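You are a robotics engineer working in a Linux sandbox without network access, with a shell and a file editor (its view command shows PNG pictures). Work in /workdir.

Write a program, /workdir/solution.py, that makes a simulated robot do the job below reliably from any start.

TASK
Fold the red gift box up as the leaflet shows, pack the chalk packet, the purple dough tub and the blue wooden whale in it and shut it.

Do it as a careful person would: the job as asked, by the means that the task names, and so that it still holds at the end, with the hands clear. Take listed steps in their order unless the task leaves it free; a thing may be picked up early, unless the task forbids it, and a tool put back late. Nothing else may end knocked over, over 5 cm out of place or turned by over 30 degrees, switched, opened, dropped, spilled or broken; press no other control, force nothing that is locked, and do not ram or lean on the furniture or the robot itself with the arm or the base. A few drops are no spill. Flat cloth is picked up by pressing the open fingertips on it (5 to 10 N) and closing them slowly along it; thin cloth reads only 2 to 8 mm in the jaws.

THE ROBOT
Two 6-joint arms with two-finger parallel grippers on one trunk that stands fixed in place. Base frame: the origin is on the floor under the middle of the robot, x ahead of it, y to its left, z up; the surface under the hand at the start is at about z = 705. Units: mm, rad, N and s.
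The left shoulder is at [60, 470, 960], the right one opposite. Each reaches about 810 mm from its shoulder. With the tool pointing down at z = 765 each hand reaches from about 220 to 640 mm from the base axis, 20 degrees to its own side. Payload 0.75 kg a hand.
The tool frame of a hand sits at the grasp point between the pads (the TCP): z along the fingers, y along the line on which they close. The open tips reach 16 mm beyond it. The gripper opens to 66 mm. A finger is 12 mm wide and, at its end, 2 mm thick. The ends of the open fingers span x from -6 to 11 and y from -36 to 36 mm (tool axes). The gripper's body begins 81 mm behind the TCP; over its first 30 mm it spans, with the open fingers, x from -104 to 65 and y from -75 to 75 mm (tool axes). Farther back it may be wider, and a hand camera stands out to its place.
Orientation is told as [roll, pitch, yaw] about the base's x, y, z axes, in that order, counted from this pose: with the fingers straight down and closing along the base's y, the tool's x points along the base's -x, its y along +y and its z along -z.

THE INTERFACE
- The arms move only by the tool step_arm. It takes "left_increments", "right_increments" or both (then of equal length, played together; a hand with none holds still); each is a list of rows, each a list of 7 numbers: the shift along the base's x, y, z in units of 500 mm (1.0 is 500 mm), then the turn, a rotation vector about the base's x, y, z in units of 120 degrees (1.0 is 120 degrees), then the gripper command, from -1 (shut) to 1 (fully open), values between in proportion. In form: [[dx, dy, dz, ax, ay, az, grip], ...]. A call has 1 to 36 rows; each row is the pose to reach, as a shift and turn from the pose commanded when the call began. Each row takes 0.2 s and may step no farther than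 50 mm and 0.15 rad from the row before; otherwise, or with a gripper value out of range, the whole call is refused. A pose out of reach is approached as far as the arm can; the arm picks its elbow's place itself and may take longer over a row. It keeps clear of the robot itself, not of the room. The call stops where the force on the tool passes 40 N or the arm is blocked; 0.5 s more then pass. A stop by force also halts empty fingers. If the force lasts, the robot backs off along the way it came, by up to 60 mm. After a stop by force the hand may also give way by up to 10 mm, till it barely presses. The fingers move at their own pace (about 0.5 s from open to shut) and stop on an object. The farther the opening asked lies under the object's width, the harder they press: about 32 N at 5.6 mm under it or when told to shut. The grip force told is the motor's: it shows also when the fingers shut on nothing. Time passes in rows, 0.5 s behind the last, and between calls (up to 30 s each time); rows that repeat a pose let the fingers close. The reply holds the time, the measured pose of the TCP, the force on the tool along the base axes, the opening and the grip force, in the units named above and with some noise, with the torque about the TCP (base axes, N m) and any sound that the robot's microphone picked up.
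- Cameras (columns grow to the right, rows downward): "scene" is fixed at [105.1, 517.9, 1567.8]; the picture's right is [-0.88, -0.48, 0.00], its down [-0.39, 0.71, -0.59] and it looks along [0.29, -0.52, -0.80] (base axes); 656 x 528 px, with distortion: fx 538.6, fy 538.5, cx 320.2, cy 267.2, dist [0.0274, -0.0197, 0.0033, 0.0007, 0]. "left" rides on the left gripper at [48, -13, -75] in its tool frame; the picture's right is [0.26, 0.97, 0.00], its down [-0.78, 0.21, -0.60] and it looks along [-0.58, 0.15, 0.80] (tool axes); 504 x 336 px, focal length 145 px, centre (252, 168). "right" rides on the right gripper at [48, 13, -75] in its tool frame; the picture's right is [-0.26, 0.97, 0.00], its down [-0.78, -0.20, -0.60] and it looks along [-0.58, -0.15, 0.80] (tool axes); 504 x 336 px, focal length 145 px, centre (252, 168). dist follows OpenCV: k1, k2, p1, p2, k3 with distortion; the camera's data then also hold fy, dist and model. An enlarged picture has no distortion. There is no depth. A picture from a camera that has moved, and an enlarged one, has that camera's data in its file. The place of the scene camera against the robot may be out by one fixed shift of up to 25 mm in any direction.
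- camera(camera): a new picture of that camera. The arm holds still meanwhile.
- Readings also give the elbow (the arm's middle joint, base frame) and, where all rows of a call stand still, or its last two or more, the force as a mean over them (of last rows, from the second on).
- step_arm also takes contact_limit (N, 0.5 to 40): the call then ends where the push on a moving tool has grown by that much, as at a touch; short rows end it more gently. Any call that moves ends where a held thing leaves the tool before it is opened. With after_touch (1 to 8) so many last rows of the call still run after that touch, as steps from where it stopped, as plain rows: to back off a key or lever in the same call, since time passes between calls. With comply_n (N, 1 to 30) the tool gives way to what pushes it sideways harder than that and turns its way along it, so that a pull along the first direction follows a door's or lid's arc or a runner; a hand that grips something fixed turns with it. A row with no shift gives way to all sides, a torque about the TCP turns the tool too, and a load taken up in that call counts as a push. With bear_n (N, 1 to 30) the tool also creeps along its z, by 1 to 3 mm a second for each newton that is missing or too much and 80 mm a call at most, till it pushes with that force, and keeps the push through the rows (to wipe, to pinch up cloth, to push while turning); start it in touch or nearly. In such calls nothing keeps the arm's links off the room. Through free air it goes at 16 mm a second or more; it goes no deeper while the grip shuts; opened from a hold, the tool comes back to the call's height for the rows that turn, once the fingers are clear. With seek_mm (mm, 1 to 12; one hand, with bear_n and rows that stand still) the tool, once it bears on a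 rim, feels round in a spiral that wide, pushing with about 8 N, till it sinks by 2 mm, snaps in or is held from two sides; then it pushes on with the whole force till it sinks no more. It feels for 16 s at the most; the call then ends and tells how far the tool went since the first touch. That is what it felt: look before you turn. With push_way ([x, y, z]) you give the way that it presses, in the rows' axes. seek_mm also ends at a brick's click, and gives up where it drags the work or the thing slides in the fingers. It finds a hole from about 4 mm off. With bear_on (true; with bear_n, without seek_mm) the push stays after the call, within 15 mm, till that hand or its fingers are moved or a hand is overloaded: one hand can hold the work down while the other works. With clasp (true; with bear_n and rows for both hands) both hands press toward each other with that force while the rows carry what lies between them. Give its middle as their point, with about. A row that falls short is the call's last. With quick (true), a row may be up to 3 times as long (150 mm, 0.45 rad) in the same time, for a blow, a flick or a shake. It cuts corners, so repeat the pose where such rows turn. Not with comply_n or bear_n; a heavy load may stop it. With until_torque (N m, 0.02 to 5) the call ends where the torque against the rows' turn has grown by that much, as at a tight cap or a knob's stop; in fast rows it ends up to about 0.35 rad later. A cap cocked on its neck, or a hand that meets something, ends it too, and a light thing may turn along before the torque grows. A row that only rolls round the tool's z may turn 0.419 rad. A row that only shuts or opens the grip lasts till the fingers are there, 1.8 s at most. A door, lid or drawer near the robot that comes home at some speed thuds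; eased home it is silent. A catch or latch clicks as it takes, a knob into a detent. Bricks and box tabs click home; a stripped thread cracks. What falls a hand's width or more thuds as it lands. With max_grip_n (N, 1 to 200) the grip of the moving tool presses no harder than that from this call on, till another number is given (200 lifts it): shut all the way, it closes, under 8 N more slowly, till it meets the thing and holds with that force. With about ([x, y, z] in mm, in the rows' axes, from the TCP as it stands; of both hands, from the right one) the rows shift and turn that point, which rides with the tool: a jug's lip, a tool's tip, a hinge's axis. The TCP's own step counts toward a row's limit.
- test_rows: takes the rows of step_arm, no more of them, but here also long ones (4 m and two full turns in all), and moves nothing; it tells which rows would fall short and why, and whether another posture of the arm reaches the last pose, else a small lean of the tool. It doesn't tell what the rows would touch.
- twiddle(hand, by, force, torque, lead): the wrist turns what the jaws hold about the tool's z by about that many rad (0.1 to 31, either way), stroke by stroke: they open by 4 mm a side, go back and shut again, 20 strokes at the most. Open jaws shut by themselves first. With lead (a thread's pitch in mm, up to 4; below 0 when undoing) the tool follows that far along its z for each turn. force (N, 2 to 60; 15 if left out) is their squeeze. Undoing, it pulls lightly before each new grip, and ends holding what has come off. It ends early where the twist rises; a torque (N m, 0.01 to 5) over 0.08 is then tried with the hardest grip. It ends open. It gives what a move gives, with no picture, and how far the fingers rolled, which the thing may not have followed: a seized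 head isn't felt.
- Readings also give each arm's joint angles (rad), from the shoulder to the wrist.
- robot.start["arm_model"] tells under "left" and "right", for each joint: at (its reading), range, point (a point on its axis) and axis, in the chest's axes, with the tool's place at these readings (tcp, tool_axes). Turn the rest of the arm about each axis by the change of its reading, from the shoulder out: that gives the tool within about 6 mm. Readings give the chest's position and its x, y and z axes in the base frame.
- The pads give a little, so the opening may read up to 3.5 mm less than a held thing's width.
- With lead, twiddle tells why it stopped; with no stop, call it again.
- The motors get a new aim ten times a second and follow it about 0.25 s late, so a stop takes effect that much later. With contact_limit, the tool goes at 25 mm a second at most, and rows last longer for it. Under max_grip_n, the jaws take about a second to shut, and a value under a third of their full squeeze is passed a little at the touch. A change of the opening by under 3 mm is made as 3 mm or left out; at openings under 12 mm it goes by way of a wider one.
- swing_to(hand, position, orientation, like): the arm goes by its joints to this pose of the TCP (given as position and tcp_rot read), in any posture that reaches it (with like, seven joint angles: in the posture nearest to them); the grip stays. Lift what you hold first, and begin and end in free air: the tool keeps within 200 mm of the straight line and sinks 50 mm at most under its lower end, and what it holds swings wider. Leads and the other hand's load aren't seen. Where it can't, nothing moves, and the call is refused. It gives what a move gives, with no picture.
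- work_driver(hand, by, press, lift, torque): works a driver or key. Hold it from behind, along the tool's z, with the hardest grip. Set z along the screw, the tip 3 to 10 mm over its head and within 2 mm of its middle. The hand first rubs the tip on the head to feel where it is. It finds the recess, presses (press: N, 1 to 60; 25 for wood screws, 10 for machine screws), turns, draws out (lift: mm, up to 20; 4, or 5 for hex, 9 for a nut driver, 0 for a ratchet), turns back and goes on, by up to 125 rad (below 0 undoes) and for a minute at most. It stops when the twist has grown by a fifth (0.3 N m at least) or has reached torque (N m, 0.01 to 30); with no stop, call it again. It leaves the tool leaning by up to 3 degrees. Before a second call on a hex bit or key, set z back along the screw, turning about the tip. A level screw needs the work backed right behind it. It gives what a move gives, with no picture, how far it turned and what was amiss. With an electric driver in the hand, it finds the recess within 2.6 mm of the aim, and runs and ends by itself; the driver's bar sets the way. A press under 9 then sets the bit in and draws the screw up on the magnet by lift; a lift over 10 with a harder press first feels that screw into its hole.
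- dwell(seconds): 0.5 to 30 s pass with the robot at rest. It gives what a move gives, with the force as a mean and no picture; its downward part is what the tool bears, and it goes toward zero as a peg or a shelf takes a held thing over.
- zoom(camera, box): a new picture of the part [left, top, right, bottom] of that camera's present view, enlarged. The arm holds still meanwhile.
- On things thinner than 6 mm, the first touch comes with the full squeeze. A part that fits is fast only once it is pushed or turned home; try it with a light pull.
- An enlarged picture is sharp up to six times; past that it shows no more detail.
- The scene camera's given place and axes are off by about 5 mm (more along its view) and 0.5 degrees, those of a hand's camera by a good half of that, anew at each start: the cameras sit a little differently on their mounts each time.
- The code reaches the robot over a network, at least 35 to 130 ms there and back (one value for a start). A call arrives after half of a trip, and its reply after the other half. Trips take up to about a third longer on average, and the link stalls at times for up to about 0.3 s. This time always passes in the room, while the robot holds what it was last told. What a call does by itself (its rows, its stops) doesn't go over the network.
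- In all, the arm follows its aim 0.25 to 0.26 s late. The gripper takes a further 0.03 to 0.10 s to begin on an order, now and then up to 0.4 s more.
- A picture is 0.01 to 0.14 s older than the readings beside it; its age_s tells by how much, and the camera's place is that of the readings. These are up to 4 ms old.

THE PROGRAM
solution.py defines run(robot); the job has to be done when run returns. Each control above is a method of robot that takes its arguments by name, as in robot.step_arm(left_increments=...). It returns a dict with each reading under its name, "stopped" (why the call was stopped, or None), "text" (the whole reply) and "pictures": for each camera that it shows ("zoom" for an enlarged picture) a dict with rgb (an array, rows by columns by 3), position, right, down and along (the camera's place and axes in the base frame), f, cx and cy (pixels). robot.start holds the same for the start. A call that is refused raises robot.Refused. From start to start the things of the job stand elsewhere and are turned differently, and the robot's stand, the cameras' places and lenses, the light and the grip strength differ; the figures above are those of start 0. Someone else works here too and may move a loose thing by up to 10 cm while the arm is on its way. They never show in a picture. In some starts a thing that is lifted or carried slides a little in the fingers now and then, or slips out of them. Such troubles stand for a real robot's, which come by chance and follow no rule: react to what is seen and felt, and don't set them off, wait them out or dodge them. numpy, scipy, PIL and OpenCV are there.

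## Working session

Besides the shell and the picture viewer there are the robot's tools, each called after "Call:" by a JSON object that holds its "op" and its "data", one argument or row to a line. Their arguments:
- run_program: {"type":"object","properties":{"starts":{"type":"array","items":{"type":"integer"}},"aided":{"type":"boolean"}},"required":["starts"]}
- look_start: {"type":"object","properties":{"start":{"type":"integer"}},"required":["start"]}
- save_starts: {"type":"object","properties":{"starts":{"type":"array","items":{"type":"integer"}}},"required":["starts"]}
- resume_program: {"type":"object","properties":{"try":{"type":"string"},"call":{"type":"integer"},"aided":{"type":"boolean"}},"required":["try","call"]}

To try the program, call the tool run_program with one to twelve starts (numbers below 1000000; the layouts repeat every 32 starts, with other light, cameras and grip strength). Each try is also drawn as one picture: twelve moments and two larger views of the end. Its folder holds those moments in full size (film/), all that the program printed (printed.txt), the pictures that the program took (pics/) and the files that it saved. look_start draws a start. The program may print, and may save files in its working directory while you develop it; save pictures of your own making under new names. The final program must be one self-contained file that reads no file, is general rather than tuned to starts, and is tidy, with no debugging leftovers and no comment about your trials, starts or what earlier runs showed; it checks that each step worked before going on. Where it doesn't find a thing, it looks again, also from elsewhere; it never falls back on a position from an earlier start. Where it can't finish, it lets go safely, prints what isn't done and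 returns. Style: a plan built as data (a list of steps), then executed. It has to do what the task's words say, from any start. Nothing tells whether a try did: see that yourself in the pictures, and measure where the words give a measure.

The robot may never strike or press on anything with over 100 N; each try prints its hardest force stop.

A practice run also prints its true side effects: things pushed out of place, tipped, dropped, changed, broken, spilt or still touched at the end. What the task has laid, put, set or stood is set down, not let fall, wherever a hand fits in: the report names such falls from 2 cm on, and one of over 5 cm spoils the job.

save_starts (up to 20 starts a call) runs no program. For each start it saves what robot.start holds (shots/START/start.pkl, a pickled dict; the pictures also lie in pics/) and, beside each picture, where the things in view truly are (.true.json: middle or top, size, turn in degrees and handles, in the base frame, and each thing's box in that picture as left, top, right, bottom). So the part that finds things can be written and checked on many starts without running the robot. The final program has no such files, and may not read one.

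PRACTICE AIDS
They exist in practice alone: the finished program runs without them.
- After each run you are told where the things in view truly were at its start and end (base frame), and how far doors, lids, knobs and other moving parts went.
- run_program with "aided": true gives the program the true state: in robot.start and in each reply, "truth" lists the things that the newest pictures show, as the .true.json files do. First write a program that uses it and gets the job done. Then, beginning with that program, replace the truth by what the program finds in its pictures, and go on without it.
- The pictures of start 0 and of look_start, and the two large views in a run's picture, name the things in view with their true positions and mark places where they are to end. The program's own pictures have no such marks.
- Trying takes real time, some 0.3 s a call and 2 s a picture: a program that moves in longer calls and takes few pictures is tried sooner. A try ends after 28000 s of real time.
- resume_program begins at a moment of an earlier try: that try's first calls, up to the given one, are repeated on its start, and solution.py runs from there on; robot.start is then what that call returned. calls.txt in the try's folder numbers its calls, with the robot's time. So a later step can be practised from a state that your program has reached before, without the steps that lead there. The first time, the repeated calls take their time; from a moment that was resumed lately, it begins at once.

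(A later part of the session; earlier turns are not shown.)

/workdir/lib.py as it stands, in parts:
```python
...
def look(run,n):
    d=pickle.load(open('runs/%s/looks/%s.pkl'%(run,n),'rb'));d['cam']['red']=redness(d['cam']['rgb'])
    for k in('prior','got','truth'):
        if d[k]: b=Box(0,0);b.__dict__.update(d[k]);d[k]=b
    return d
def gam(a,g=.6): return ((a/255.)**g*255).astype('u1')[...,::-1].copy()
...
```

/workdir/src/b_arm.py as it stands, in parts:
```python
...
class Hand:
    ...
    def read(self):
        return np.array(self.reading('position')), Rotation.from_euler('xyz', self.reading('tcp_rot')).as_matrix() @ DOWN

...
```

Call:
{"op": "run_program", "data": {
  "starts": [33,34,60,100,0,5,7,18],
  "aided": true
}}

```text
start 33: the program ran to its end; ended at 1925 s after 919 calls; force stops 0; side effects: none; picture: runs/117_start33/film.png
truly, at the start (base frame, mm): red gift box middle [394.0, 283.0, 706.0], turned 177.0 degrees; chalk packet middle [470.0, -182.0, 720.0], turned -91.0 degrees; red gift box inside top [394.0, 281.0, 708.0], turned 177.0 degrees; purple dough tub middle [384.0, -182.0, 725.0], turned -96.0 degrees; blue wooden whale middle [303.0, -158.0, 720.0], turned -104.0 degrees; red gift box lid flap middle [379.0, -8.0, 706.0], turned to 0.0 degrees (shut 90.0, open 0.0); red gift box right lid wing middle [277.0, 86.0, 706.0], turned to 0.0 degrees (shut 90.0, open 0.0); tray of presents middle [385.0, -172.0, 712.0], turned -96.0 degrees; red gift box back wall middle [389.0, 181.0, 706.0], turned to -0.0 degrees (shut 90.0, open 0.0); red gift box lid middle [384.0, 84.0, 706.0], turned to 0.0 degrees (shut 90.0, open 0.0); red gift box right back ear middle [272.0, 187.0, 706.0], turned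 to 0.0 degrees (shut 90.0, open 0.0); red gift box left back ear middle [505.0, 175.0, 706.0], turned to 0.0 degrees (shut 90.0, open 0.0); red gift box right side middle [277.0, 289.0, 706.0], turned to 0.0 degrees (shut 90.0, open 0.0); red gift box left lid wing middle [490.0, 75.0, 706.0], turned to 0.0 degrees (shut 90.0, open 0.0); red gift box left side middle [511.0, 277.0, 706.0], turned to 0.0 degrees (shut 90.0, open 0.0); red gift box front wall middle [399.0, 385.0, 706.0], turned to -0.0 degrees (shut 90.0, open 0.0)
truly, at the end (base frame, mm): red gift box middle [366.0, 150.0, 706.0], turned -37.0 degrees; chalk packet middle [336.0, 171.0, 718.0], turned -126.0 degrees; glockenspiel mallet middle [512.0, -420.0, 713.0], turned -90.0 degrees; sponge middle [535.0, -635.0, 721.0]; red gift box left back ear middle [360.0, 246.0, 732.0], turned to 89.5 degrees (shut 90.0, open 0.0); toy glockenspiel middle [600.0, -420.0, 718.0], turned -90.0 degrees; red gift box left lid wing middle [299.0, 205.0, 735.0], turned to 91.2 degrees (shut 90.0, open 0.0); red gift box left side middle [293.0, 205.0, 732.0], turned to 89.6 degrees (shut 90.0, open 0.0); red gift box back wall middle [412.0, 212.0, 732.0], turned to 88.4 degrees (shut 90.0, open 0.0); dial middle [535.0, -810.0, 753.0], turned to 0.0 degrees (shut 0.0, open 355.0); right birch drawer middle [381.0, -649.0, 591.0], slid to 0.0 (shut 0.0, open 304.0)
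truly, parts that move: red gift box lid flap turns from 90 (shut) to 0 (open) degrees: 0 at the start, 0 to 123.4 on the way, 85.7 at the end; red gift box right lid wing turns from 90 (shut) to 0 (open) degrees: 0 at the start, 0 to 157.6 on the way, 93.9 at the end; red gift box back wall turns from 90 (shut) to 0 (open) degrees: -0 at the start, -1.8 to 90.5 on the way, 88.4 at the end; red gift box lid turns from 90 (shut) to 0 (open) degrees: 0 at the start, -0.3 to 94.2 on the way, 94.2 at the end; red gift box right back ear turns from 90 (shut) to 0 (open) degrees: 0 at the start, -4.6 to 159.1 on the way, 94.6 at the end; red gift box left back ear turns from 90 (shut) to 0 (open) degrees: 0 at the start, -14.6 to 145.7 on the way, 89.5 at the end; red gift box right side turns from 90 (shut) to 0 (open) degrees: 0 at the start, 0 to 136.8 on the way, 89.7 at the end; red gift box left lid wing turns from 90 (shut) to 0 (open) degrees: 0 at the start, 0 to 152.9 on the way, 91.2 at the end

start 34: the program ran to its end; ended at 1185 s after 581 calls; force stops 0; side effects: none; picture: runs/117_start34/film.png
truly, at the start (base frame, mm): red gift box middle [489.0, 360.0, 706.0], turned 161.0 degrees; chalk packet middle [572.0, -105.0, 720.0], turned -92.0 degrees; red gift box inside top [488.0, 358.0, 708.0], turned 161.0 degrees; purple dough tub middle [486.0, -104.0, 725.0], turned -97.0 degrees; blue wooden whale middle [405.0, -79.0, 720.0], turned -105.0 degrees; dial middle [635.0, -760.0, 753.0], turned to 0.0 degrees (shut 0.0, open 355.0); kitchen timer middle [635.0, -760.0, 722.0], turned -100.0 degrees; sponge middle [635.0, -585.0, 721.0]; table lamp switch middle [761.0, -720.0, 797.0], slid to -0.0 (shut 0.0, open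 2.0); red gift box right back ear middle [345.0, 301.0, 706.0], turned to 0.0 degrees (shut 90.0, open 0.0); right birch drawer middle [481.0, -599.0, 591.0], slid to 0.0 (shut 0.0, open 304.0); red gift box back wall middle [456.0, 263.0, 706.0], turned to -0.0 degrees (shut 90.0, open 0.0); red gift box right lid wing middle [323.0, 202.0, 706.0], turned to 0.0 degrees (shut 90.0, open 0.0); red gift box right side middle [378.0, 398.0, 706.0], turned to 0.0 degrees (shut 90.0, open 0.0); red gift box lid middle [425.0, 171.0, 706.0], turned to -0.0 degrees (shut 90.0, open 0.0); red gift box left back ear middle [567.0, 226.0, 706.0], turned to 0.0 degrees (shut 90.0, open 0.0)
truly, at the end (base frame, mm): red gift box middle [440.0, 369.0, 706.0], turned 168.0 degrees; chalk packet middle [572.0, -105.0, 720.0], turned -92.0 degrees; red gift box inside top [440.0, 367.0, 708.0], turned 168.0 degrees; purple dough tub middle [486.0, -104.0, 725.0], turned -97.0 degrees; blue wooden whale middle [405.0, -79.0, 720.0], turned -105.0 degrees; red gift box inner wall middle [458.0, 452.0, 764.0], turned to 68.7 degrees (shut 90.0, open 0.0); red gift box right front ear middle [392.0, 458.0, 736.0], turned to 81.9 degrees (shut 90.0, open 0.0); red gift box wall top middle [463.0, 474.0, 751.0], turned to 36.0 degrees (shut 90.0, open 0.0); red gift box right side middle [347.0, 389.0, 732.0], turned to 82.7 degrees (shut 90.0, open 0.0); red gift box front wall middle [459.0, 459.0, 727.0], turned to 52.6 degrees (shut 90.0, open 0.0); red gift box left front ear middle [518.0, 430.0, 733.0], turned to 85.4 degrees (shut 90.0, open 0.0); red gift box right back ear middle [358.0, 307.0, 735.0], turned to 80.3 degrees (shut 90.0, open 0.0); red gift box left side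 middle [531.0, 350.0, 732.0], turned to 87.4 degrees (shut 90.0, open 0.0); red gift box left back ear middle [487.0, 276.0, 733.0], turned to 73.4 degrees (shut 90.0, open 0.0); red gift box back wall middle [419.0, 269.0, 707.0], turned to 0.0 degrees (shut 90.0, open 0.0); glockenspiel mallet middle [612.0, -370.0, 713.0], turned -90.0 degrees
truly, parts that move: dial turns from 0 (shut) to 355 (open) degrees: 0 at the start, 0 to 0 on the way, 0 at the end; table lamp switch slides from 0 (shut) to 2 (open) mm: -0 at the start, -0 to -0 on the way, -0 at the end; red gift box right back ear turns from 90 (shut) to 0 (open) degrees: 0 at the start, -6.7 to 147.3 on the way, 80.3 at the end; right birch drawer slides from 0 (shut) to 304 (open) mm: 0 at the start, 0 to 0 on the way, 0 at the end; red gift box back wall turns from 90 (shut) to 0 (open) degrees: -0 at the start, -1.8 to 4 on the way, 0 at the end; red gift box right lid wing turns from 90 (shut) to 0 (open) degrees: 0 at the start, 0 to 0.2 on the way, 0.2 at the end; red gift box right side turns from 90 (shut) to 0 (open) degrees: 0 at the start, 0 to 139 on the way, 82.7 at the end; red gift box lid turns from 90 (shut) to 0 (open) degrees: -0 at the start, -0.2 to 0.2 on the way, -0 at the end

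start 60: the program ran to its end; ended at 201 s after 125 calls; force stops 0; side effects: none; picture: runs/117_start60/film.png
truly, at the start (base frame, mm): red gift box middle [316.0, 407.0, 706.0], turned -150.0 degrees; chalk packet middle [425.0, -68.0, 720.0], turned -87.0 degrees; red gift box inside top [316.0, 406.0, 708.0], turned -150.0 degrees; purple dough tub middle [338.0, -74.0, 725.0], turned -92.0 degrees; blue wooden whale middle [256.0, -56.0, 720.0], turned -100.0 degrees; red gift box back wall middle [366.0, 318.0, 706.0], turned to -0.0 degrees (shut 90.0, open 0.0); red gift box lid middle [414.0, 234.0, 706.0], turned to 0.0 degrees (shut 90.0, open 0.0); red gift box right back ear middle [264.0, 261.0, 706.0], turned to 0.0 degrees (shut 90.0, open 0.0); red gift box left back ear middle [468.0, 377.0, 706.0], turned to 0.0 degrees (shut 90.0, open 0.0); red gift box right side middle [214.0, 349.0, 706.0], turned to 0.0 degrees (shut 90.0, open 0.0); red gift box right lid wing middle [324.0, 179.0, 706.0], turned to 0.0 degrees (shut 90.0, open 0.0); red gift box left side middle [417.0, 465.0, 706.0], turned to 0.0 degrees (shut 90.0, open 0.0); red gift box left lid wing middle [508.0, 284.0, 706.0], turned to 0.0 degrees (shut 90.0, open 0.0); tray of presents middle [339.0, -64.0, 712.0], turned -92.0 degrees; red gift box front wall middle [265.0, 496.0, 706.0], turned to -0.0 degrees (shut 90.0, open 0.0); red gift box lid flap middle [460.0, 154.0, 706.0], turned to 0.0 degrees (shut 90.0, open 0.0)
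truly, at the end (base frame, mm): red gift box middle [303.0, 397.0, 706.0], turned -149.0 degrees; chalk packet middle [425.0, -68.0, 720.0], turned -87.0 degrees; red gift box inside top [304.0, 395.0, 708.0], turned -149.0 degrees; purple dough tub middle [338.0, -74.0, 725.0], turned -92.0 degrees; blue wooden whale middle [256.0, -56.0, 720.0], turned -100.0 degrees; red gift box left front ear middle [349.0, 543.0, 719.0], turned to 0.3 degrees (shut 90.0, open 0.0); red gift box left side middle [401.0, 455.0, 719.0], turned to 29.6 degrees (shut 90.0, open 0.0); red gift box front wall middle [251.0, 485.0, 707.0], turned to 0.4 degrees (shut 90.0, open 0.0); red gift box wall top middle [237.0, 510.0, 707.0], turned to -0.0 degrees (shut 90.0, open 0.0); red gift box inner wall middle [222.0, 534.0, 707.0], turned to -0.0 degrees (shut 90.0, open 0.0); sponge middle [485.0, -535.0, 721.0]; red gift box left back ear middle [453.0, 367.0, 719.0], turned to 0.1 degrees (shut 90.0, open 0.0); dial middle [485.0, -710.0, 753.0], turned to 0.0 degrees (shut 0.0, open 355.0); red gift box right front ear middle [151.0, 426.0, 707.0], turned to 0.0 degrees (shut 90.0, open 0.0); glockenspiel mallet middle [462.0, -320.0, 713.0], turned -90.0 degrees; red gift box back wall middle [355.0, 309.0, 706.0], turned to 0.0 degrees (shut 90.0, open 0.0)
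truly, parts that move: red gift box back wall turns from 90 (shut) to 0 (open) degrees: -0 at the start, -0 to 0.1 on the way, 0 at the end; red gift box lid turns from 90 (shut) to 0 (open) degrees: 0 at the start, -0.1 to 0 on the way, -0 at the end; red gift box right back ear turns from 90 (shut) to 0 (open) degrees: 0 at the start, 0 to 0.1 on the way, 0.1 at the end; red gift box left back ear turns from 90 (shut) to 0 (open) degrees: 0 at the start, 0 to 0.1 on the way, 0.1 at the end; red gift box right side turns from 90 (shut) to 0 (open) degrees: 0 at the start, 0 to 0.1 on the way, 0.1 at the end; red gift box right lid wing turns from 90 (shut) to 0 (open) degrees: 0 at the start, 0 to 0 on the way, 0 at the end; red gift box left side turns from 90 (shut) to 0 (open) degrees: 0 at the start, 0 to 64.1 on the way, 29.6 at the end; red gift box left lid wing turns from 90 (shut) to 0 (open) degrees: 0 at the start, 0 to 0 on the way, 0 at the end

start 100: the program ran to its end; ended at 168 s after 105 calls; force stops 0; side effects: gift box is still touched; picture: runs/117_start100/film.png
truly, at the start (base frame, mm): red gift box middle [451.0, 311.0, 706.0], turned -17.0 degrees; chalk packet middle [596.0, -128.0, 720.0], turned -86.0 degrees; red gift box inside top [451.0, 313.0, 708.0], turned -17.0 degrees; purple dough tub middle [510.0, -137.0, 725.0], turned -91.0 degrees; blue wooden whale middle [427.0, -120.0, 720.0], turned -99.0 degrees; tray of presents middle [510.0, -127.0, 712.0], turned -91.0 degrees; red gift box wall top middle [412.0, 186.0, 706.0], turned to -0.0 degrees (shut 90.0, open 0.0); red gift box inner wall middle [404.0, 159.0, 706.0], turned to -0.0 degrees (shut 90.0, open 0.0); red gift box front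 wall middle [421.0, 214.0, 706.0], turned to -0.0 degrees (shut 90.0, open 0.0); red gift box left front ear middle [309.0, 248.0, 706.0], turned to -0.0 degrees (shut 90.0, open 0.0); red gift box left side middle [339.0, 346.0, 706.0], turned to -0.0 degrees (shut 90.0, open 0.0); red gift box right front ear middle [532.0, 179.0, 706.0], turned to -0.0 degrees (shut 90.0, open 0.0); red gift box right side middle [563.0, 277.0, 706.0], turned to 0.0 degrees (shut 90.0, open 0.0); red gift box back wall middle [481.0, 409.0, 706.0], turned to -0.0 degrees (shut 90.0, open 0.0); red gift box left back ear middle [370.0, 443.0, 706.0], turned to 0.0 degrees (shut 90.0, open 0.0); middle birch drawer middle [481.0, -178.0, 591.0], slid to 0.0 (shut 0.0, open 304.0)
truly, at the end (base frame, mm): red gift box middle [344.0, 591.0, 1077.0], turned -109.0 degrees; chalk packet middle [596.0, -128.0, 720.0], turned -86.0 degrees; red gift box inside top [346.0, 590.0, 1077.0], turned -109.0 degrees; purple dough tub middle [510.0, -137.0, 725.0], turned -91.0 degrees; blue wooden whale middle [427.0, -120.0, 720.0], turned -99.0 degrees; red gift box right side middle [327.0, 533.0, 979.0], turned to 25.2 degrees (shut 90.0, open 0.0); red gift box right front ear middle [226.0, 538.0, 994.0], turned to -0.0 degrees (shut 90.0, open 0.0); red gift box right back ear middle [428.0, 527.0, 965.0], turned to 0.2 degrees (shut 90.0, open 0.0); red gift box front wall middle [243.0, 597.0, 1091.0], turned to -0.7 degrees (shut 90.0, open 0.0); red gift box back wall middle [445.0, 586.0, 1063.0], turned to -0.4 degrees (shut 90.0, open 0.0); red gift box wall top middle [214.0, 599.0, 1095.0], turned to -0.5 degrees (shut 90.0, open 0.0); red gift box inner wall middle [186.0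, 601.0, 1099.0], turned to -0.3 degrees (shut 90.0, open 0.0); red gift box left side middle [361.0, 641.0, 1181.0], turned to -1.2 degrees (shut 90.0, open 0.0); red gift box right lid wing middle [528.0, 536.0, 953.0], turned to 1.1 degrees (shut 90.0, open 0.0); red gift box lid middle [541.0, 582.0, 1049.0], turned to -0.0 degrees (shut 90.0, open 0.0); red gift box left front ear middle [264.0, 661.0, 1188.0], turned to -32.5 degrees (shut 90.0, open 0.0)
truly, parts that move: red gift box wall top turns from 90 (shut) to 0 (open) degrees: -0 at the start, -0.6 to -0 on the way, -0.5 at the end; red gift box inner wall turns from 90 (shut) to 0 (open) degrees: -0 at the start, -0.3 to -0 on the way, -0.3 at the end; red gift box front wall turns from 90 (shut) to 0 (open) degrees: -0 at the start, -1.6 to 0.5 on the way, -0.7 at the end; red gift box left front ear turns from 90 (shut) to 0 (open) degrees: -0 at the start, -63.9 to -0 on the way, -32.5 at the end; red gift box left side turns from 90 (shut) to 0 (open) degrees: -0 at the start, -1.2 to 0.3 on the way, -1.2 at the end; red gift box right front ear turns from 90 (shut) to 0 (open) degrees: -0 at the start, -0 to -0 on the way, -0 at the end; red gift box right side turns from 90 (shut) to 0 (open) degrees: 0 at the start, 0 to 55.6 on the way, 25.2 at the end; red gift box back wall turns from 90 (shut) to 0 (open) degrees: -0 at the start, -1.7 to 0.1 on the way, -0.4 at the end

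start 0: the program ran to its end; ended at 1948 s after 873 calls; force stops 0; side effects: none; picture: runs/117_start0/film.png
truly, at the start (base frame, mm): red gift box middle [416.0, 193.0, 706.0], turned 176.0 degrees; chalk packet middle [476.0, -270.0, 720.0], turned -85.0 degrees; red gift box inside top [416.0, 192.0, 708.0], turned 176.0 degrees; purple dough tub middle [390.0, -280.0, 725.0], turned -90.0 degrees; blue wooden whale middle [307.0, -265.0, 720.0], turned -98.0 degrees; red gift box back wall middle [409.0, 91.0, 706.0], turned to -0.0 degrees (shut 90.0, open 0.0); red gift box right back ear middle [293.0, 100.0, 706.0], turned to 0.0 degrees (shut 90.0, open 0.0); red gift box right side middle [299.0, 201.0, 706.0], turned to 0.0 degrees (shut 90.0, open 0.0); red gift box lid middle [403.0, -6.0, 706.0], turned to 0.0 degrees (shut 90.0, open 0.0); red gift box left back ear middle [526.0, 84.0, 706.0], turned to 0.0 degrees (shut 90.0, open 0.0); red gift box left side middle [533.0, 186.0, 706.0], turned to 0.0 degrees (shut 90.0, open 0.0); red gift box right lid wing middle [296.0, -2.0, 706.0], turned to 0.0 degrees (shut 90.0, open 0.0); red gift box front wall middle [423.0, 295.0, 706.0], turned to -0.0 degrees (shut 90.0, open 0.0); red gift box left lid wing middle [509.0, -16.0, 706.0], turned to 0.0 degrees (shut 90.0, open 0.0); tray of presents middle [390.0, -270.0, 712.0], turned -90.0 degrees; red gift box wall top middle [425.0, 324.0, 706.0], turned to -0.0 degrees (shut 90.0, open 0.0)
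truly, at the end (base frame, mm): red gift box middle [400.0, 123.0, 706.0], turned -2.0 degrees; red gift box inside top [400.0, 124.0, 708.0], turned -2.0 degrees; glockenspiel mallet middle [512.0, -520.0, 713.0], turned -90.0 degrees; tray of presents middle [390.0, -271.0, 712.0], turned -90.0 degrees; toy glockenspiel middle [600.0, -520.0, 718.0], turned -90.0 degrees; sponge middle [535.0, -735.0, 721.0]; red gift box left back ear middle [339.0, 198.0, 732.0], turned to 89.4 degrees (shut 90.0, open 0.0); red gift box back wall middle [402.0, 200.0, 732.0], turned to 87.6 degrees (shut 90.0, open 0.0); green hexagon block middle [608.0, -349.0, 724.0], turned -39.0 degrees
truly, parts that move: red gift box back wall turns from 90 (shut) to 0 (open) degrees: -0 at the start, -1.2 to 90.5 on the way, 87.6 at the end; red gift box right back ear turns from 90 (shut) to 0 (open) degrees: 0 at the start, -14.5 to 155.4 on the way, 89.4 at the end; red gift box right side turns from 90 (shut) to 0 (open) degrees: 0 at the start, 0 to 141.5 on the way, 89.5 at the end; red gift box lid turns from 90 (shut) to 0 (open) degrees: 0 at the start, -0.6 to 93.3 on the way, 93.3 at the end; red gift box left back ear turns from 90 (shut) to 0 (open) degrees: 0 at the start, -25.8 to 143.2 on the way, 89.4 at the end; red gift box left side turns from 90 (shut) to 0 (open) degrees: 0 at the start, 0 to 145.4 on the way, 89.5 at the end; red gift box right lid wing turns from 90 (shut) to 0 (open) degrees: 0 at the start, 0 to 155.5 on the way, 92.7 at the end; red gift box front wall turns from 90 (shut) to 0 (open) degrees: -0 at the start, -0.2 to 91.1 on the way, 89.5 at the end

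start 5: the program ran to its end; ended at 372 s after 265 calls; force stops 0; side effects: none; picture: runs/117_start5/film.png
truly, at the start (base frame, mm): red gift box middle [451.0, 171.0, 706.0], turned -174.0 degrees; chalk packet middle [473.0, -256.0, 720.0], turned -86.0 degrees; red gift box inside top [451.0, 169.0, 708.0], turned -174.0 degrees; purple dough tub middle [387.0, -264.0, 725.0], turned -91.0 degrees; blue wooden whale middle [304.0, -248.0, 720.0], turned -99.0 degrees; tray of presents middle [387.0, -254.0, 712.0], turned -91.0 degrees; red gift box lid flap middle [481.0, -120.0, 706.0], turned to 0.0 degrees (shut 90.0, open 0.0); red gift box right lid wing middle [366.0, -42.0, 706.0], turned to 0.0 degrees (shut 90.0, open 0.0); red gift box lid middle [472.0, -28.0, 706.0], turned to 0.0 degrees (shut 90.0, open 0.0); blue stacking ring middle [585.0, -120.0, 714.0], turned -90.0 degrees; red gift box right back ear middle [345.0, 57.0, 706.0], turned to 0.0 degrees (shut 90.0, open 0.0); blue cylinder block middle [608.0, -243.0, 724.0], turned -73.0 degrees; red gift box right side middle [335.0, 159.0, 706.0], turned to 0.0 degrees (shut 90.0, open 0.0); red cube block middle [630.0, -190.0, 721.0], turned -90.0 degrees; red gift box back wall middle [462.0, 69.0, 706.0], turned to -0.0 degrees (shut 90.0, open 0.0); red gift box left lid wing middle [578.0, -20.0, 706.0], turned to 0.0 degrees (shut 90.0, open 0.0)
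truly, at the end (base frame, mm): red gift box middle [440.0, 201.0, 707.0], turned -177.0 degrees; chalk packet middle [473.0, -256.0, 720.0], turned -86.0 degrees; red gift box inside top [440.0, 199.0, 708.0], turned -177.0 degrees; purple dough tub middle [387.0, -264.0, 725.0], turned -91.0 degrees; blue wooden whale middle [304.0, -248.0, 720.0], turned -99.0 degrees; glockenspiel mallet middle [512.0, -520.0, 713.0], turned -90.0 degrees; red gift box inner wall middle [431.0, 360.0, 707.0], turned to -0.0 degrees (shut 90.0, open 0.0); red gift box wall top middle [433.0, 332.0, 707.0], turned to -0.0 degrees (shut 90.0, open 0.0); red gift box right front ear middle [318.0, 296.0, 707.0], turned to 0.1 degrees (shut 90.0, open 0.0); red gift box front wall middle [434.0, 303.0, 707.0], turned to 0.0 degrees (shut 90.0, open 0.0); toy glockenspiel middle [600.0, -520.0, 718.0], turned -90.0 degrees; tray of presents middle [387.0, -254.0, 712.0], turned -91.0 degrees; red gift box left front ear middle [545.0, 309.0, 723.0], turned to 0.0 degrees (shut 90.0, open 0.0); sponge middle [535.0, -735.0, 721.0]; green hexagon block middle [608.0, -349.0, 724.0], turned -39.0 degrees
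truly, parts that move: red gift box lid flap turns from 90 (shut) to 0 (open) degrees: 0 at the start, 0 to 0 on the way, 0 at the end; red gift box right lid wing turns from 90 (shut) to 0 (open) degrees: 0 at the start, 0 to 0 on the way, 0 at the end; red gift box lid turns from 90 (shut) to 0 (open) degrees: 0 at the start, -0.1 to 0 on the way, 0 at the end; red gift box right back ear turns from 90 (shut) to 0 (open) degrees: 0 at the start, 0 to 0.2 on the way, 0.2 at the end; red gift box right side turns from 90 (shut) to 0 (open) degrees: 0 at the start, 0 to 0.2 on the way, 0.2 at the end; red gift box back wall turns from 90 (shut) to 0 (open) degrees: -0 at the start, -0 to 1.1 on the way, -0 at the end; red gift box left lid wing turns from 90 (shut) to 0 (open) degrees: 0 at the start, 0 to 0.5 on the way, 0.5 at the end; red gift box right front ear turns from 90 (shut) to 0 (open) degrees: -0 at the start, -0 to 0.1 on the way, 0.1 at the end

start 7: the program ran to its end; ended at 2140 s after 974 calls; force stops 0; side effects: none; picture: runs/117_start7/film.png
truly, at the start (base frame, mm): red gift box middle [395.0, 219.0, 706.0], turned 160.0 degrees; chalk packet middle [467.0, -232.0, 720.0], turned -94.0 degrees; red gift box inside top [395.0, 217.0, 708.0], turned 160.0 degrees; purple dough tub middle [381.0, -228.0, 725.0], turned -99.0 degrees; blue wooden whale middle [301.0, -200.0, 720.0], turned -107.0 degrees; tray of presents middle [382.0, -218.0, 712.0], turned -99.0 degrees; red gift box lid flap middle [297.0, -56.0, 706.0], turned to 0.0 degrees (shut 90.0, open 0.0); red gift box left lid wing middle [427.0, -8.0, 706.0], turned to 0.0 degrees (shut 90.0, open 0.0); red gift box lid middle [328.0, 31.0,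 706.0], turned to 0.0 degrees (shut 90.0, open 0.0); blue cylinder block middle [608.0, -193.0, 724.0], turned -73.0 degrees; blue stacking ring middle [585.0, -70.0, 714.0], turned -90.0 degrees; red gift box back wall middle [361.0, 122.0, 706.0], turned to -0.0 degrees (shut 90.0, open 0.0); red cube block middle [630.0, -140.0, 721.0], turned -90.0 degrees; yellow triangle block middle [635.0, -243.0, 724.0], turned -56.0 degrees; red gift box right back ear middle [251.0, 162.0, 706.0], turned to 0.0 degrees (shut 90.0, open 0.0); green hexagon block middle [608.0, -299.0, 724.0], turned -39.0 degrees
truly, at the end (base frame, mm): red gift box middle [354.0, 191.0, 706.0], turned -30.0 degrees; red gift box inside top [355.0, 192.0, 708.0], turned -30.0 degrees; glockenspiel mallet middle [512.0, -470.0, 713.0], turned -90.0 degrees; red gift box left back ear middle [336.0, 286.0, 732.0], turned to 89.6 degrees (shut 90.0, open 0.0); red gift box back wall middle [393.0, 258.0, 732.0], turned to 87.7 degrees (shut 90.0, open 0.0); sponge middle [535.0, -685.0, 721.0]; red gift box left lid wing middle [282.0, 238.0, 735.0], turned to 94.2 degrees (shut 90.0, open 0.0); red gift box left side middle [274.0, 237.0, 732.0], turned to 89.7 degrees (shut 90.0, open 0.0); toy glockenspiel middle [600.0, -470.0, 718.0], turned -90.0 degrees; red gift box lid middle [357.0, 197.0, 755.0], turned to 94.5 degrees (shut 90.0, open 0.0); tray of presents middle [381.0, -229.0, 712.0], turned -97.0 degrees; red gift box right back ear middle [445.0, 223.0, 732.0], turned to 89.5 degrees (shut 90.0, open 0.0)
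truly, parts that move: red gift box lid flap turns from 90 (shut) to 0 (open) degrees: 0 at the start, 0 to 127.7 on the way, 85.3 at the end; red gift box left lid wing turns from 90 (shut) to 0 (open) degrees: 0 at the start, 0 to 158.1 on the way, 94.2 at the end; red gift box lid turns from 90 (shut) to 0 (open) degrees: 0 at the start, -0.3 to 94.5 on the way, 94.5 at the end; red gift box back wall turns from 90 (shut) to 0 (open) degrees: -0 at the start, -1.4 to 90.5 on the way, 87.7 at the end; red gift box right back ear turns from 90 (shut) to 0 (open) degrees: 0 at the start, -5.9 to 148.5 on the way, 89.5 at the end; red gift box right lid wing turns from 90 (shut) to 0 (open) degrees: 0 at the start, 0 to 161.5 on the way, 96 at the end; red gift box right side turns from 90 (shut) to 0 (open) degrees: 0 at the start, 0 to 138.4 on the way, 89.7 at the end; red gift box left back ear turns from 90 (shut) to 0 (open) degrees: 0 at the start, -10.4 to 151.7 on the way, 89.6 at the end

start 18: the program ran to its end; ended at 1126 s after 565 calls; force stops 1, the hardest at 40 N; side effects: none; picture: runs/117_start18/film.png
truly, at the start (base frame, mm): red gift box middle [308.0, 161.0, 706.0], turned -148.0 degrees; chalk packet middle [402.0, -308.0, 720.0], turned -103.0 degrees; red gift box inside top [309.0, 159.0, 708.0], turned -148.0 degrees; purple dough tub middle [317.0, -291.0, 725.0], turned -108.0 degrees; blue wooden whale middle [242.0, -250.0, 720.0], turned -116.0 degrees; red gift box back wall middle [361.0, 74.0, 706.0], turned to -0.0 degrees (shut 90.0, open 0.0); tray of presents middle [320.0, -281.0, 712.0], turned -108.0 degrees; red gift box right back ear middle [261.0, 13.0, 706.0], turned to 0.0 degrees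 (shut 90.0, open 0.0); red gift box lid middle [412.0, -9.0, 706.0], turned to 0.0 degrees (shut 90.0, open 0.0); red gift box left back ear middle [461.0, 136.0, 706.0], turned to 0.0 degrees (shut 90.0, open 0.0); red gift box right side middle [208.0, 100.0, 706.0], turned to 0.0 degrees (shut 90.0, open 0.0); red gift box right lid wing middle [323.0, -67.0, 706.0], turned to 0.0 degrees (shut 90.0, open 0.0); red gift box left side middle [408.0, 222.0, 706.0], turned to 0.0 degrees (shut 90.0, open 0.0); red gift box left lid wing middle [505.0, 44.0, 706.0], turned to 0.0 degrees (shut 90.0, open 0.0); red gift box front wall middle [254.0, 248.0, 706.0], turned to -0.0 degrees (shut 90.0, open 0.0); red gift box lid flap middle [461.0, -88.0, 706.0], turned to 0.0 degrees (shut 90.0, open 0.0)
truly, at the end (base frame, mm): red gift box middle [353.0, 107.0, 707.0], turned 171.0 degrees; chalk packet middle [400.0, -314.0, 720.0], turned -98.0 degrees; red gift box inside top [353.0, 105.0, 708.0], turned 171.0 degrees; purple dough tub middle [315.0, -303.0, 725.0], turned -104.0 degrees; blue wooden whale middle [237.0, -269.0, 720.0], turned -112.0 degrees; glockenspiel mallet middle [462.0, -520.0, 713.0], turned -90.0 degrees; toy glockenspiel middle [550.0, -520.0, 718.0], turned -90.0 degrees; tray of presents middle [317.0, -294.0, 712.0], turned -103.0 degrees; red gift box inner wall middle [368.0, 206.0, 775.0], turned to 44.8 degrees (shut 90.0, open 0.0); sponge middle [485.0, -735.0, 721.0]; red gift box wall top middle [369.0, 215.0, 749.0], turned to 19.0 degrees (shut 90.0, open 0.0); green hexagon block middle [558.0, -349.0, 724.0], turned -39.0 degrees; red gift box right front ear middle [298.0, 194.0, 736.0], turned to 79.7 degrees (shut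 90.0, open 0.0); red gift box front wall middle [367.0, 198.0, 726.0], turned to 51.0 degrees (shut 90.0, open 0.0); yellow triangle block middle [585.0, -293.0, 724.0], turned -56.0 degrees
truly, parts that move: red gift box back wall turns from 90 (shut) to 0 (open) degrees: -0 at the start, -0.7 to 2 on the way, -0 at the end; red gift box right back ear turns from 90 (shut) to 0 (open) degrees: 0 at the start, -7.1 to 144.5 on the way, 77.6 at the end; red gift box lid turns from 90 (shut) to 0 (open) degrees: 0 at the start, -0.1 to 0.2 on the way, 0 at the end; red gift box left back ear turns from 90 (shut) to 0 (open) degrees: 0 at the start, -18.5 to 133.5 on the way, 72.1 at the end; red gift box right side turns from 90 (shut) to 0 (open) degrees: 0 at the start, 0 to 139.5 on the way, 80.5 at the end; red gift box right lid wing turns from 90 (shut) to 0 (open) degrees: 0 at the start, 0 to 0.2 on the way, 0.2 at the end; red gift box left side turns from 90 (shut) to 0 (open) degrees: 0 at the start, 0 to 142.7 on the way, 80.9 at the end; red gift box left lid wing turns from 90 (shut) to 0 (open) degrees: 0 at the start, 0 to 0.3 on the way, 0.3 at the end
```

```bash
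cd /workdir; for s in 60 100 5; do echo "## $s"; tail -n 9 runs/117_start$s/log.txt | cut -c1-130; done; for s in 34 18; do ./brief.sh 117_start$s 6 | cut -c1-420; done; for s in 33 0 7; do ./brief.sh 117_start$s 6 | grep -E "^(7|11|14|21)@" | cut -c1-260; done
```

```text
## 60
 ROOM there is no place where the hands can do it
 MISHAP 118 there is no place where the hands can do it
  S 121 0.98  303,400/-149 [0 4 0] 
 ROOM there is no place where the hands can do it
 MISHAP 121 there is no place where the hands can do it
  S 124 0.98  302,400/-149 [0 4 1] 
FAILED there is no place where the hands can do it
ls=30 @303,397,706 y-149 t0
 MISHAP 124 None
## 100
  S 95 0.04 REJECT 489,477/-19 [-29 -70   0] rs=26/25 rfe=0/-0 rbe=0/0 TILT 63
  S 98 0.05 REJECT 489,477/-19 [ -40 -130    0] rs=26/25 rfe=0/-0 rbe=0/0 TILT 64
  S 101 0.00 REJECT 489,477/-19 [  39 -113    0] rs=26/25 rfe=0/-0 rbe=0/0 TILT 64
  call 102 swing_to None ['the left forearm leant on something, up to 6 N']
  call 103 dwell None ['the left forearm leant on something, up to 5 N']
  S 104 0.06 REJECT 489,477/-19 [ 63 -81   0] rs=26/25 rfe=0/-0 rbe=0/0 lfe=0/-64 TILT 55
FAILED the box is not to be seen
fw=-1 lfe=-64 rlw=1 rs=25 @430,559,1140 y-30 t55
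 MISHAP 104 None
## 5
  S 241 0.99  427,196/-176 [-6 -5  0] ls=23/23 lfe=4/0 lbe=4/0 
  S 244 1.00  428,199/-176 [-4 -2 -3] ls=15/23 lfe=5/0 lbe=7/0 
 try 1 ease 0.6 15.0 75.0
  l 247 0.99  427,199/-176 [-5 -3  0] ls=15/23 lfe=5/0 lbe=6/0 
  S 261 0.98  435,194/-177 [-5 -6  0] ls=32/41 lfe=7/0 lbe=7/0 
  S 264 1.00  436,197/-177 [-4 -3 -3] ls=38/41 lfe=3/0 lbe=0/0 
FAILED it has not worked in several tries
ls=41 @440,201,707 y-177 t0
 MISHAP 264 None
#### 117_start34
6@259 iw: |e1.8 8/16 |e1.8 25/29 |e1.8 45/47
7@305 wt: |e2.4 wt=24/24 |e2.3 wt=40/38 |e2.3 wt=46/45
8@351 fw: |e2.2 24/22 |e2.0 ~ 42/46 |e2.0 45/52
9@402 ls:
10@402 rs: |e1.5 83/82
11@417 rtfwo: |e2.5 ~ ~ {told 0 0.99 fw=90 iw=105 lbe=74 lfe=90 ls=89 rbe=81 rfe=90 rs=88 wt=74 @469,428,706 y169 t0} fw=90/90,wt=78/74,iw=98/105 |e2.9 ~ {told 0 0.98 fw=90 iw=105 lbe=74 ls=88 rbe=80 rfe=90 rs=89 wt=74 @460,425,706 y168 t0} fw=90/90,wt=78/74,iw=98/105 |e3.0 {told 2 0.87 iw=67 lbe=73 ls=87 rbe=80 rfe=82 rs=83 wt=44 @461,425,707 y169 t0} fw=52/?,wt=67/44 |e3.0 {told 2 0.90 fw=52 iw=69 lbe=73 lfe=85 ls=
#### 117_start18
6@299 iw: |e1.8 16/18 |e1.7 29/31 |e1.7 51/53
7@349 wt: |e2.8 wt=55/27 REJS0.68 |e2.8 wt=43/42 |e2.9 wt=44/48
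8@399 fw: |e1.9 18/15 |e1.9 45/45
9@432 ls: |e1.3 87/85
10@450 rs:
11@450 rtfwo: |e2.4 {told 3 0.96 iw=54 lbe=72 lfe=82 ls=85 rbe=78 rfe=80 rs=83 wt=45 @364,211,706 y175 t0} fw=45/?,wt=57/?,iw=42/54 |e3.2 {told 3 0.96 iw=54 lbe=72 lfe=82 ls=85 rbe=78 rfe=80 rs=83 wt=44 @363,192,706 y174 t0} fw=45/?,wt=56/?,iw=42/54 |e3.1 {told 3 0.95 iw=57 lbe=72 lfe=82 ls=85 rbe=78 rfe=80 rs=83 wt=38 @358,169,707 y174 t0} fw=45/?,wt=53/?,iw=42/57 |e3.0 ~ ~ [537 row 5 40 N] {told 3 0.56 iw=33 lbe=72
7@289 wt: |e3.0 wt=25/25 |e3.0 wt=54/54
11@406 rtfwo: |e2.5 ~ [422 ['heard: click, click']] .
14@513 lf: |e2.1 9/4 |e2.1 37/34 |e2.1 69/67
21@888 stl: |e1.1 {told 0 0.94 bw=88 fw=90 iw=97 lbe=90 lfe=90 llw=91 ls=90 l=94 lf=86 rfe=90 wt=82 @366,150,706 y-37 t0} {inspect 918 0.94 0.83 0.79 0.75 0.71 0.26 0.02 True bw=88 fw=90 iw=97 lbe=90 lfe=90 llw=91 ls=90 l=94 lf=86 rfe=90 wt=82 @366,150,706 y-3
7@317 wt: |e2.8 wt=27/25 |e2.8 wt=49/49
11@387 rtfwo: |e2.4 {told 2 0.93 iw=44 lbe=71 lfe=85 ls=87 rbe=76 rfe=83 rs=84 wt=51 @398,168,706 y177 t0} fw=51/?,wt=65/51,iw=68/44 |e2.8 {told 3 0.98 fw=52 iw=50 lbe=71 lfe=85 ls=87 rbe=76 rfe=83 rs=84 wt=40 @392,140,707 y177 t0} fw=52/?,wt=47/40,iw=42/50 |e
14@531 lf: |e1.4 27/34 |e1.4 69/70
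21@844 stl: |e1.7 {told 0 0.99 bw=88 fw=90 iw=98 lbe=89 lfe=90 llw=92 ls=90 l=93 lf=86 rfe=90 wt=81 @400,123,706 y-2 t0} {inspect 872 0.99 0.85 0.82 0.18 0.23 0.52 0.53 True bw=88 fw=90 iw=98 lbe=89 lfe=90 llw=92 ls=90 l=93 lf=86 rfe=90 wt=81 @400,123,706 y-2 
7@316 wt: |e2.8 wt=37/34 |e2.8 wt=49/53
11@419 rtfwo: |e2.7 {told 2 0.92 fw=57 iw=45 lbe=72 lfe=84 ls=84 rbe=78 rfe=83 rs=83 wt=48 @419,179,706 y-179 t0} fw=56/57,wt=59/48,iw=68/45 |e2.6 ~ [454 ['heard: click, click']] .
14@563 lf: |e2.0 6/1 |e2.0 35/34 |e2.0 71/70
21@945 stl: |e1.2 {told 0 0.93 bw=88 fw=90 iw=96 lbe=90 lfe=90 llw=94 ls=90 l=94 lf=85 rlw=96 wt=83 @354,191,706 y-30 t0} {inspect 973 0.93 0.82 0.78 0.74 0.71 0.22 0.11 True bw=88 fw=90 iw=96 lbe=90 lfe=90 llw=94 ls=90 l=94 lf=85 rlw=96 wt=83 @354,191,706 y-3
```

```bash
cd /workdir && f(){ awk '/== mark .* 11 roll/{p=1} /== mark .* 12 /{p=0} p' runs/117_start$1/log.txt | sed -E 's/ +/ /g; s/ st tips \[[^]]*\]//; s/ t0//' | head -$2 | cut -c1-120; }; echo 18; f 18 12; echo 7; f 7 24; echo 34; f 34 30
```

```text
18
== mark 450 11 roll the front wall over the ears and click it home t928
 try 1 ease 2.4
 l 454 0.99 369,234/175 [6 6 0] iw=37/43 lfe=71/81 
 460 in -4.3 64.5 r-12 gap 65.9 sq 0 F [-3. 1. 6.] fw=45 wt=54 iw=56 lfe=81 rfe=80 @364,228,706 
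 461 in -35.7 52.5 r-12 gap 65.9 sq 0 F [-4. 4. 11.] fw=76 wt=56 iw=58 lfe=106 rfe=122 @364,228,706 
 462 in -38.7 52.5 r-9 gap 42.4 sq 7 F [ 1. -0. 8.] fw=80 wt=38 iw=74 lfe=88 rfe=123 @365,225,706 STOP
 463 in -49.7 57.6 r-9 gap 65.9 sq 0 F [ 1. -1. -2.] fw=50 wt=45 iw=54 lfe=83 rfe=82 @364,212,706 
 told 3 0.96 iw=54 lbe=72 lfe=82 ls=85 rbe=78 rfe=80 rs=83 wt=45 @364,211,706 y175
 S 470 0.98 370,214/174 [7 4 1] fw=45/? wt=57/? iw=42/54 rs=84/83 rfe=80/80 ls=86/85 lfe=80/? 
 try 1 ease 3.2
 l 473 0.99 369,216/174 [5 5 1] wt=58/45 iw=42/54 rfe=80/80 lfe=80/82 
 474 in 19.3 75.3 r-12 gap 65.9 sq 0 F [ 1. -1. 1.] fw=45 wt=45 iw=54 lfe=82 rfe=80 @364,211,706 
7
== mark 419 11 roll the front wall over the ears and click it home t938
 try 1 ease 2.7
 l 423 0.85 416,181/-178 [-2 0 1] iw=37/30 rfe=62/82 lfe=75/83 
 429 in -14.9 69.7 r-12 gap 66.1 sq 0 F [-2. 1. 2.] fw=56 wt=59 iw=40 lfe=83 rfe=83 @418,181,706 
 430 in -40.3 47.6 r-12 gap 65.9 sq 0 F [-3. 3. 7.] fw=81 wt=65 iw=47 lfe=109 rfe=110 @418,180,706 
 431 in -41.0 44.8 r1 gap 41.4 sq 9 F [2. 0. 8.] fw=86 wt=35 iw=81 lfe=89 rfe=110 @420,180,706 STOP
 432 in -52.2 46.2 r1 gap 66.1 sq 0 F [ 2. -0. -3.] fw=70 wt=48 iw=45 lfe=86 rfe=86 @419,179,708 t1 
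 told 2 0.92 fw=57 iw=45 lbe=72 lfe=84 ls=84 rbe=78 rfe=83 rs=83 wt=48 @419,179,706 y-179
 S 439 0.94 419,177/-179 [ 1 -1 1] fw=56/57 wt=59/48 iw=68/45 rs=83/83 rfe=98/83 ls=81/84 lfe=96/84 
 try 1 ease 2.6
 l 442 0.83 417,174/-179 [-2 -5 1] iw=68/45 rfe=98/83 lfe=98/84 
 444 in -6.0 62.2 r-12 gap 66.1 sq 0 F [-2. 2. 2.] fw=57 wt=59 iw=47 lfe=84 rfe=83 @419,179,706 
 445 in -33.8 49.1 r-12 gap 65.9 sq 0 F [-4. 4. 9.] fw=84 wt=59 iw=51 lfe=89 rfe=117 @419,179,706 
 446 in -28.3 15.0 r8 gap 27.0 sq 2 F [-1. -0. 1.] fw=88 wt=86 iw=74 lfe=90 rfe=90 @418,171,707 
 447 in -27.4 14.8 r8 gap 26.8 sq 1 F [-3. 1. 2.] fw=88 wt=86 iw=74 lfe=90 rfe=90 @418,172,706 
 call 448 step_arm row 4 the held thing left the tool; C=M 
 448 in -14.6 16.8 r8 gap 11.3 sq 2 F [ 1. -1. -0.] fw=90 wt=78 iw=102 lfe=90 rfe=90 @419,170,707 STOP
 449 in -12.8 23.0 r8 gap 9.2 sq 16 F [ 2. -3. -1.] fw=90 wt=78 iw=102 lfe=90 rfe=90 @420,172,710 t2 
 450 in -10.6 25.1 r8 gap 8.8 sq 25 F [ 2. -2. -2.] fw=90 wt=78 iw=103 lfe=90 rfe=90 @421,175,711 t3 
 451 in -10.2 26.2 r8 gap 8.6 sq 25 F [ 2. -2. -1.] fw=90 wt=77 iw=103 lfe=90 rfe=90 @421,175,712 t4 
 452 in -9.3 25.8 r-0 gap 8.3 sq 25 F [ 3. -2. -2.] fw=90 wt=73 iw=107 lfe=90 rfe=90 @421,175,716 t1 
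 453 in -9.0 25.3 r-4 gap 8.5 sq 16 F [ 3. -2. -2.] fw=90 wt=73 iw=108 lfe=90 rfe=90 @421,174,719 t4 
 call 454 step_arm None ['heard: click, click']
 454 in -7.0 3.1 r-4 gap 8.8 sq 13 F [-8. 4. 31.] fw=90 wt=82 iw=99 lfe=90 rfe=90 @417,178,707 t1 
34
== mark 417 11 roll the front wall over the ears and click it home t919
 try 1 ease 2.5
 l 421 0.98 468,437/168 [-5 4 1] fw=44/50 wt=45/39 rfe=68/81 lfe=68/78 
 427 in 3.3 63.9 r-11 gap 65.9 sq 0 F [0. 0. 2.] fw=51 wt=52 iw=52 lfe=78 rfe=81 @474,432,706 
 428 in -31.5 51.2 r-11 gap 65.9 sq 0 F [0. 1. 6.] fw=85 wt=52 iw=54 lfe=128 rfe=120 @474,432,706 
 429 in -31.4 14.0 r8 gap 28.5 sq 1 F [-2. -1. 3.] fw=88 wt=79 iw=79 lfe=90 rfe=90 @469,424,706 
 430 in -30.2 13.9 r8 gap 28.5 sq 1 F [ 3. -0. 1.] fw=88 wt=80 iw=79 lfe=90 rfe=90 @470,425,706 
 call 431 step_arm row 4 the held thing left the tool; C=M 
 431 in -17.5 17.0 r8 gap 10.4 sq 6 F [-0. -0. -0.] fw=90 wt=70 iw=110 lfe=90 rfe=90 @468,422,707 STOP
 432 in -9.7 22.6 r8 gap 8.9 sq 24 F [ 0. 0. -1.] fw=90 wt=69 iw=111 lfe=90 rfe=90 @474,429,710 t2 
 433 in -8.0 25.1 r8 gap 8.9 sq 22 F [ 1. -0. -1.] fw=90 wt=69 iw=111 lfe=90 rfe=90 @472,431,711 t3 
 434 in -7.6 25.6 r8 gap 8.9 sq 23 F [ 2. -0. -0.] fw=90 wt=69 iw=111 lfe=90 rfe=90 @473,432,712 t4 
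 435 in -7.5 29.1 r0 gap 8.1 sq 21 F [-2. -1. 0.] fw=90 wt=67 iw=113 lfe=90 rfe=90 @475,430,719 t1 
 436 in -6.7 29.7 r-4 gap 8.1 sq 21 F [-2. 1. 0.] fw=90 wt=67 iw=113 lfe=90 rfe=90 @475,430,724 t4 
 437 in -10.5 2.2 r-5 gap 8.9 sq 13 F [-11. -1. 30.] fw=90 wt=76 iw=104 lfe=90 rfe=90 @469,428,708 t1 
 438 in -25.4 12.3 r9 gap 28.9 sq 0 F [ 2. 0. -1.] fw=90 wt=75 iw=104 lfe=90 rfe=90 @472,427,707 
 call 439 step_arm row 4 the held thing left the tool; C=M 
 439 in -12.6 14.7 r8 gap 10.7 sq 4 F [ 1. -0. 0.] fw=90 wt=75 iw=105 lfe=90 rfe=90 @472,426,707 STOP
 440 in -11.9 22.4 r8 gap 8.9 sq 28 F [ 2. -1. -1.] fw=90 wt=72 iw=108 lfe=90 rfe=90 @470,427,711 t3 
 441 in -9.0 25.0 r8 gap 8.5 sq 28 F [-0. -1. -0.] fw=90 wt=72 iw=109 lfe=90 rfe=90 @470,430,712 t4 
 442 in -7.9 27.9 r8 gap 8.5 sq 27 F [ 3. -0. -2.] fw=90 wt=71 iw=109 lfe=90 rfe=90 @472,432,713 t5 
 443 in -7.0 30.2 r0 gap 8.1 sq 26 F [-1. -0. 0.] fw=90 wt=67 iw=113 lfe=90 rfe=90 @472,431,721 
 444 in -7.5 30.3 r-4 gap 8.5 sq 17 F [-3. -1. 0.] fw=90 wt=67 iw=113 lfe=90 rfe=90 @472,430,726 t4 
 445 in -9.1 2.5 r-4 gap 8.9 sq 18 F [-7. -1. 28.] fw=90 wt=76 iw=105 lfe=90 rfe=90 @466,430,708 t2 
 446 in -27.6 12.1 r8 gap 28.9 sq 0 F [ 2. 0. -2.] fw=90 wt=75 iw=104 lfe=90 rfe=90 @470,429,706 
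 447 in -13.4 15.2 r8 gap 9.6 sq 12 F [-0. -0. -0.] fw=90 wt=74 iw=106 lfe=90 rfe=90 @469,426,707 t1 
 448 in -11.6 18.4 r8 gap 8.9 sq 33 F [ 2. -1. 1.] fw=90 wt=72 iw=108 lfe=90 rfe=90 @470,427,708 t1 
 449 in -8.7 20.6 r8 gap 8.9 sq 33 F [ 1. -1. 1.] fw=90 wt=72 iw=108 lfe=90 rfe=90 @469,430,709 t2 
 450 in -8.9 22.4 r8 gap 8.9 sq 32 F [ 2. -0. -1.] fw=90 wt=71 iw=109 lfe=90 rfe=90 @469,431,710 t3 
 451 in -6.4 24.9 r-0 gap 8.1 sq 30 F [-2. -0. 1.] fw=90 wt=65 iw=115 lfe=90 rfe=90 @472,432,716 t1 
```

```bash
cd /workdir && grep -l "class Click" runs/*/solution.py | sort -V | sed -n '1p;$p'; f=$(grep -l "class Click" runs/*/solution.py | sort -V | tail -1); grep -A28 "class Click" $f | cut -c1-170; grep -n "bear_on" runs/*/solution.py | cut -d: -f1 | sort -V | uniq | tr '\n' ' '; sed -n 1,14p runs/117_start100/log.txt | cut -c1-150
```

```text
runs/063_start10/solution.py
runs/096_start27/solution.py
class ClickTabs(Step):
    """Press on top of the front wall till its two tabs click into the floor."""

    name, tries, ALONG = 'click the tabs of the front wall home', 3, (0, 50, -50)

    def __init__(self):
        self.presses, self.height = 0, np.inf

    def poses(self, box, flip):
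        section = box.section('front wall', flip, self.ALONG[self.presses % 3])
        return [section.pose(-4, h, 0, 0, 0) for h in (72, 60, 58, 56, 55, 55, 55)]

    def done(self, job):
        return job.session.clicks >= 2

    def will_do(self, job):
        return self.height < 59 and job.box.bends['front wall'] > 82

    def perform(self, job, flip):
        hand = job.left
        job.look_before(hand, raised(self.poses(job.box, flip)[0], -60))
        poses = self.poses(job.box, flip)
        hand.fly(poses[0], poses[0], poses[1], within=1.5)
        hand.play(poses[2:], [0, 0, 4, 8, 10], max_grip_n=200)
        for force in (15, 28):
            hand.play([hand.goal] * 8, 10, bear_n=force, push_way=[0, 0, -1])
        self.presses, self.height = self.presses + 1, fingertips(hand.pose())[2] - job.box.origin[2]
        hand.move(raised(poses[0], 10))
        job.lock(FRONT_HOME)
runs/091_start27/solution.py   S 38 0.99  451,304/-17 [ 0 -7  0] 
  f 61 pdt 260 (array([ 507., -140.]), 0) (array([ 3.,  3., 15.]), -91, 0)
  f 64 pdt 200 (array([ 507., -140.]), 0) (array([ 3.,  3., 15.]), -91, 0)
  f 64 cp 125 (array([ 595., -131.]), 93) (array([ 1.,  3., 10.]), -86, 0)
  f 64 pdt 125 (array([ 507., -140.]), 0) (array([ 3.,  3., 15.]), -91, 0)
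  f 64 bww 125 (array([ 424., -121.]), 260) (array([ 3.,  1., 10.]), -99, 0)
== mark 65 0 fold the right side t99
 move [451. 304. -17.] [491. 504. -17.] 11
  l 68 0.99  452,305/-17 [ 1 -6  0] 
  S 80 0.99  491,477/-19 [ 3 -7  1] 
 try -1 ease 1.0 0.0 60.0
  l 83 0.94  489,477/-19 [ 1 -7  0] 
  call 90 step_arm row 3 the held thing left the tool; C=M 
  S 95 0.04 REJECT 489,477/-19 [-29 -70   0] rs=26/25 rfe=0/-0 rbe=0/0 TILT 63
```

```bash
cd /workdir && sed -n '84,93p' runs/117_start100/calls.txt | cut -c1-100 | tr '\n' ';'; ls runs/117_start100/pics | grep -v json | tail -8 | tr '\n' ' '; ls runs/117_start100/film | tr '\n' ' '; cat > /tmp/v.py <<'E'
exec(open('lib.py').read())
ims=[gam(look('117_start100',n)['cam']['rgb']) for n in('083','095')]
cv2.imwrite('v.png',np.hstack(ims))
E
python3 /tmp/v.py
```

```text
84 129.7 s step_arm;85 130.8 s step_arm;86 133.0 s step_arm;87 134.2 s step_arm;88 141.3 s step_arm;89 148.2 s step_arm;90 149.2 s step_arm;91 151.6 s step_arm;92 152.8 s step_arm;93 155.1 s swing_to;079_zoom.png 084_left.png 098_zoom.png 102_left.png 117_zoom.png 121_zoom.png 124_zoom.png 127_zoom.png 00_0s.png 01_12s.png 02_32s.png 03_43s.png 04_55s.png 05_65s.png 06_86s.png 07_100s.png 08_119s.png 09_133s.png 10_158s.png 11_168s.png 
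```

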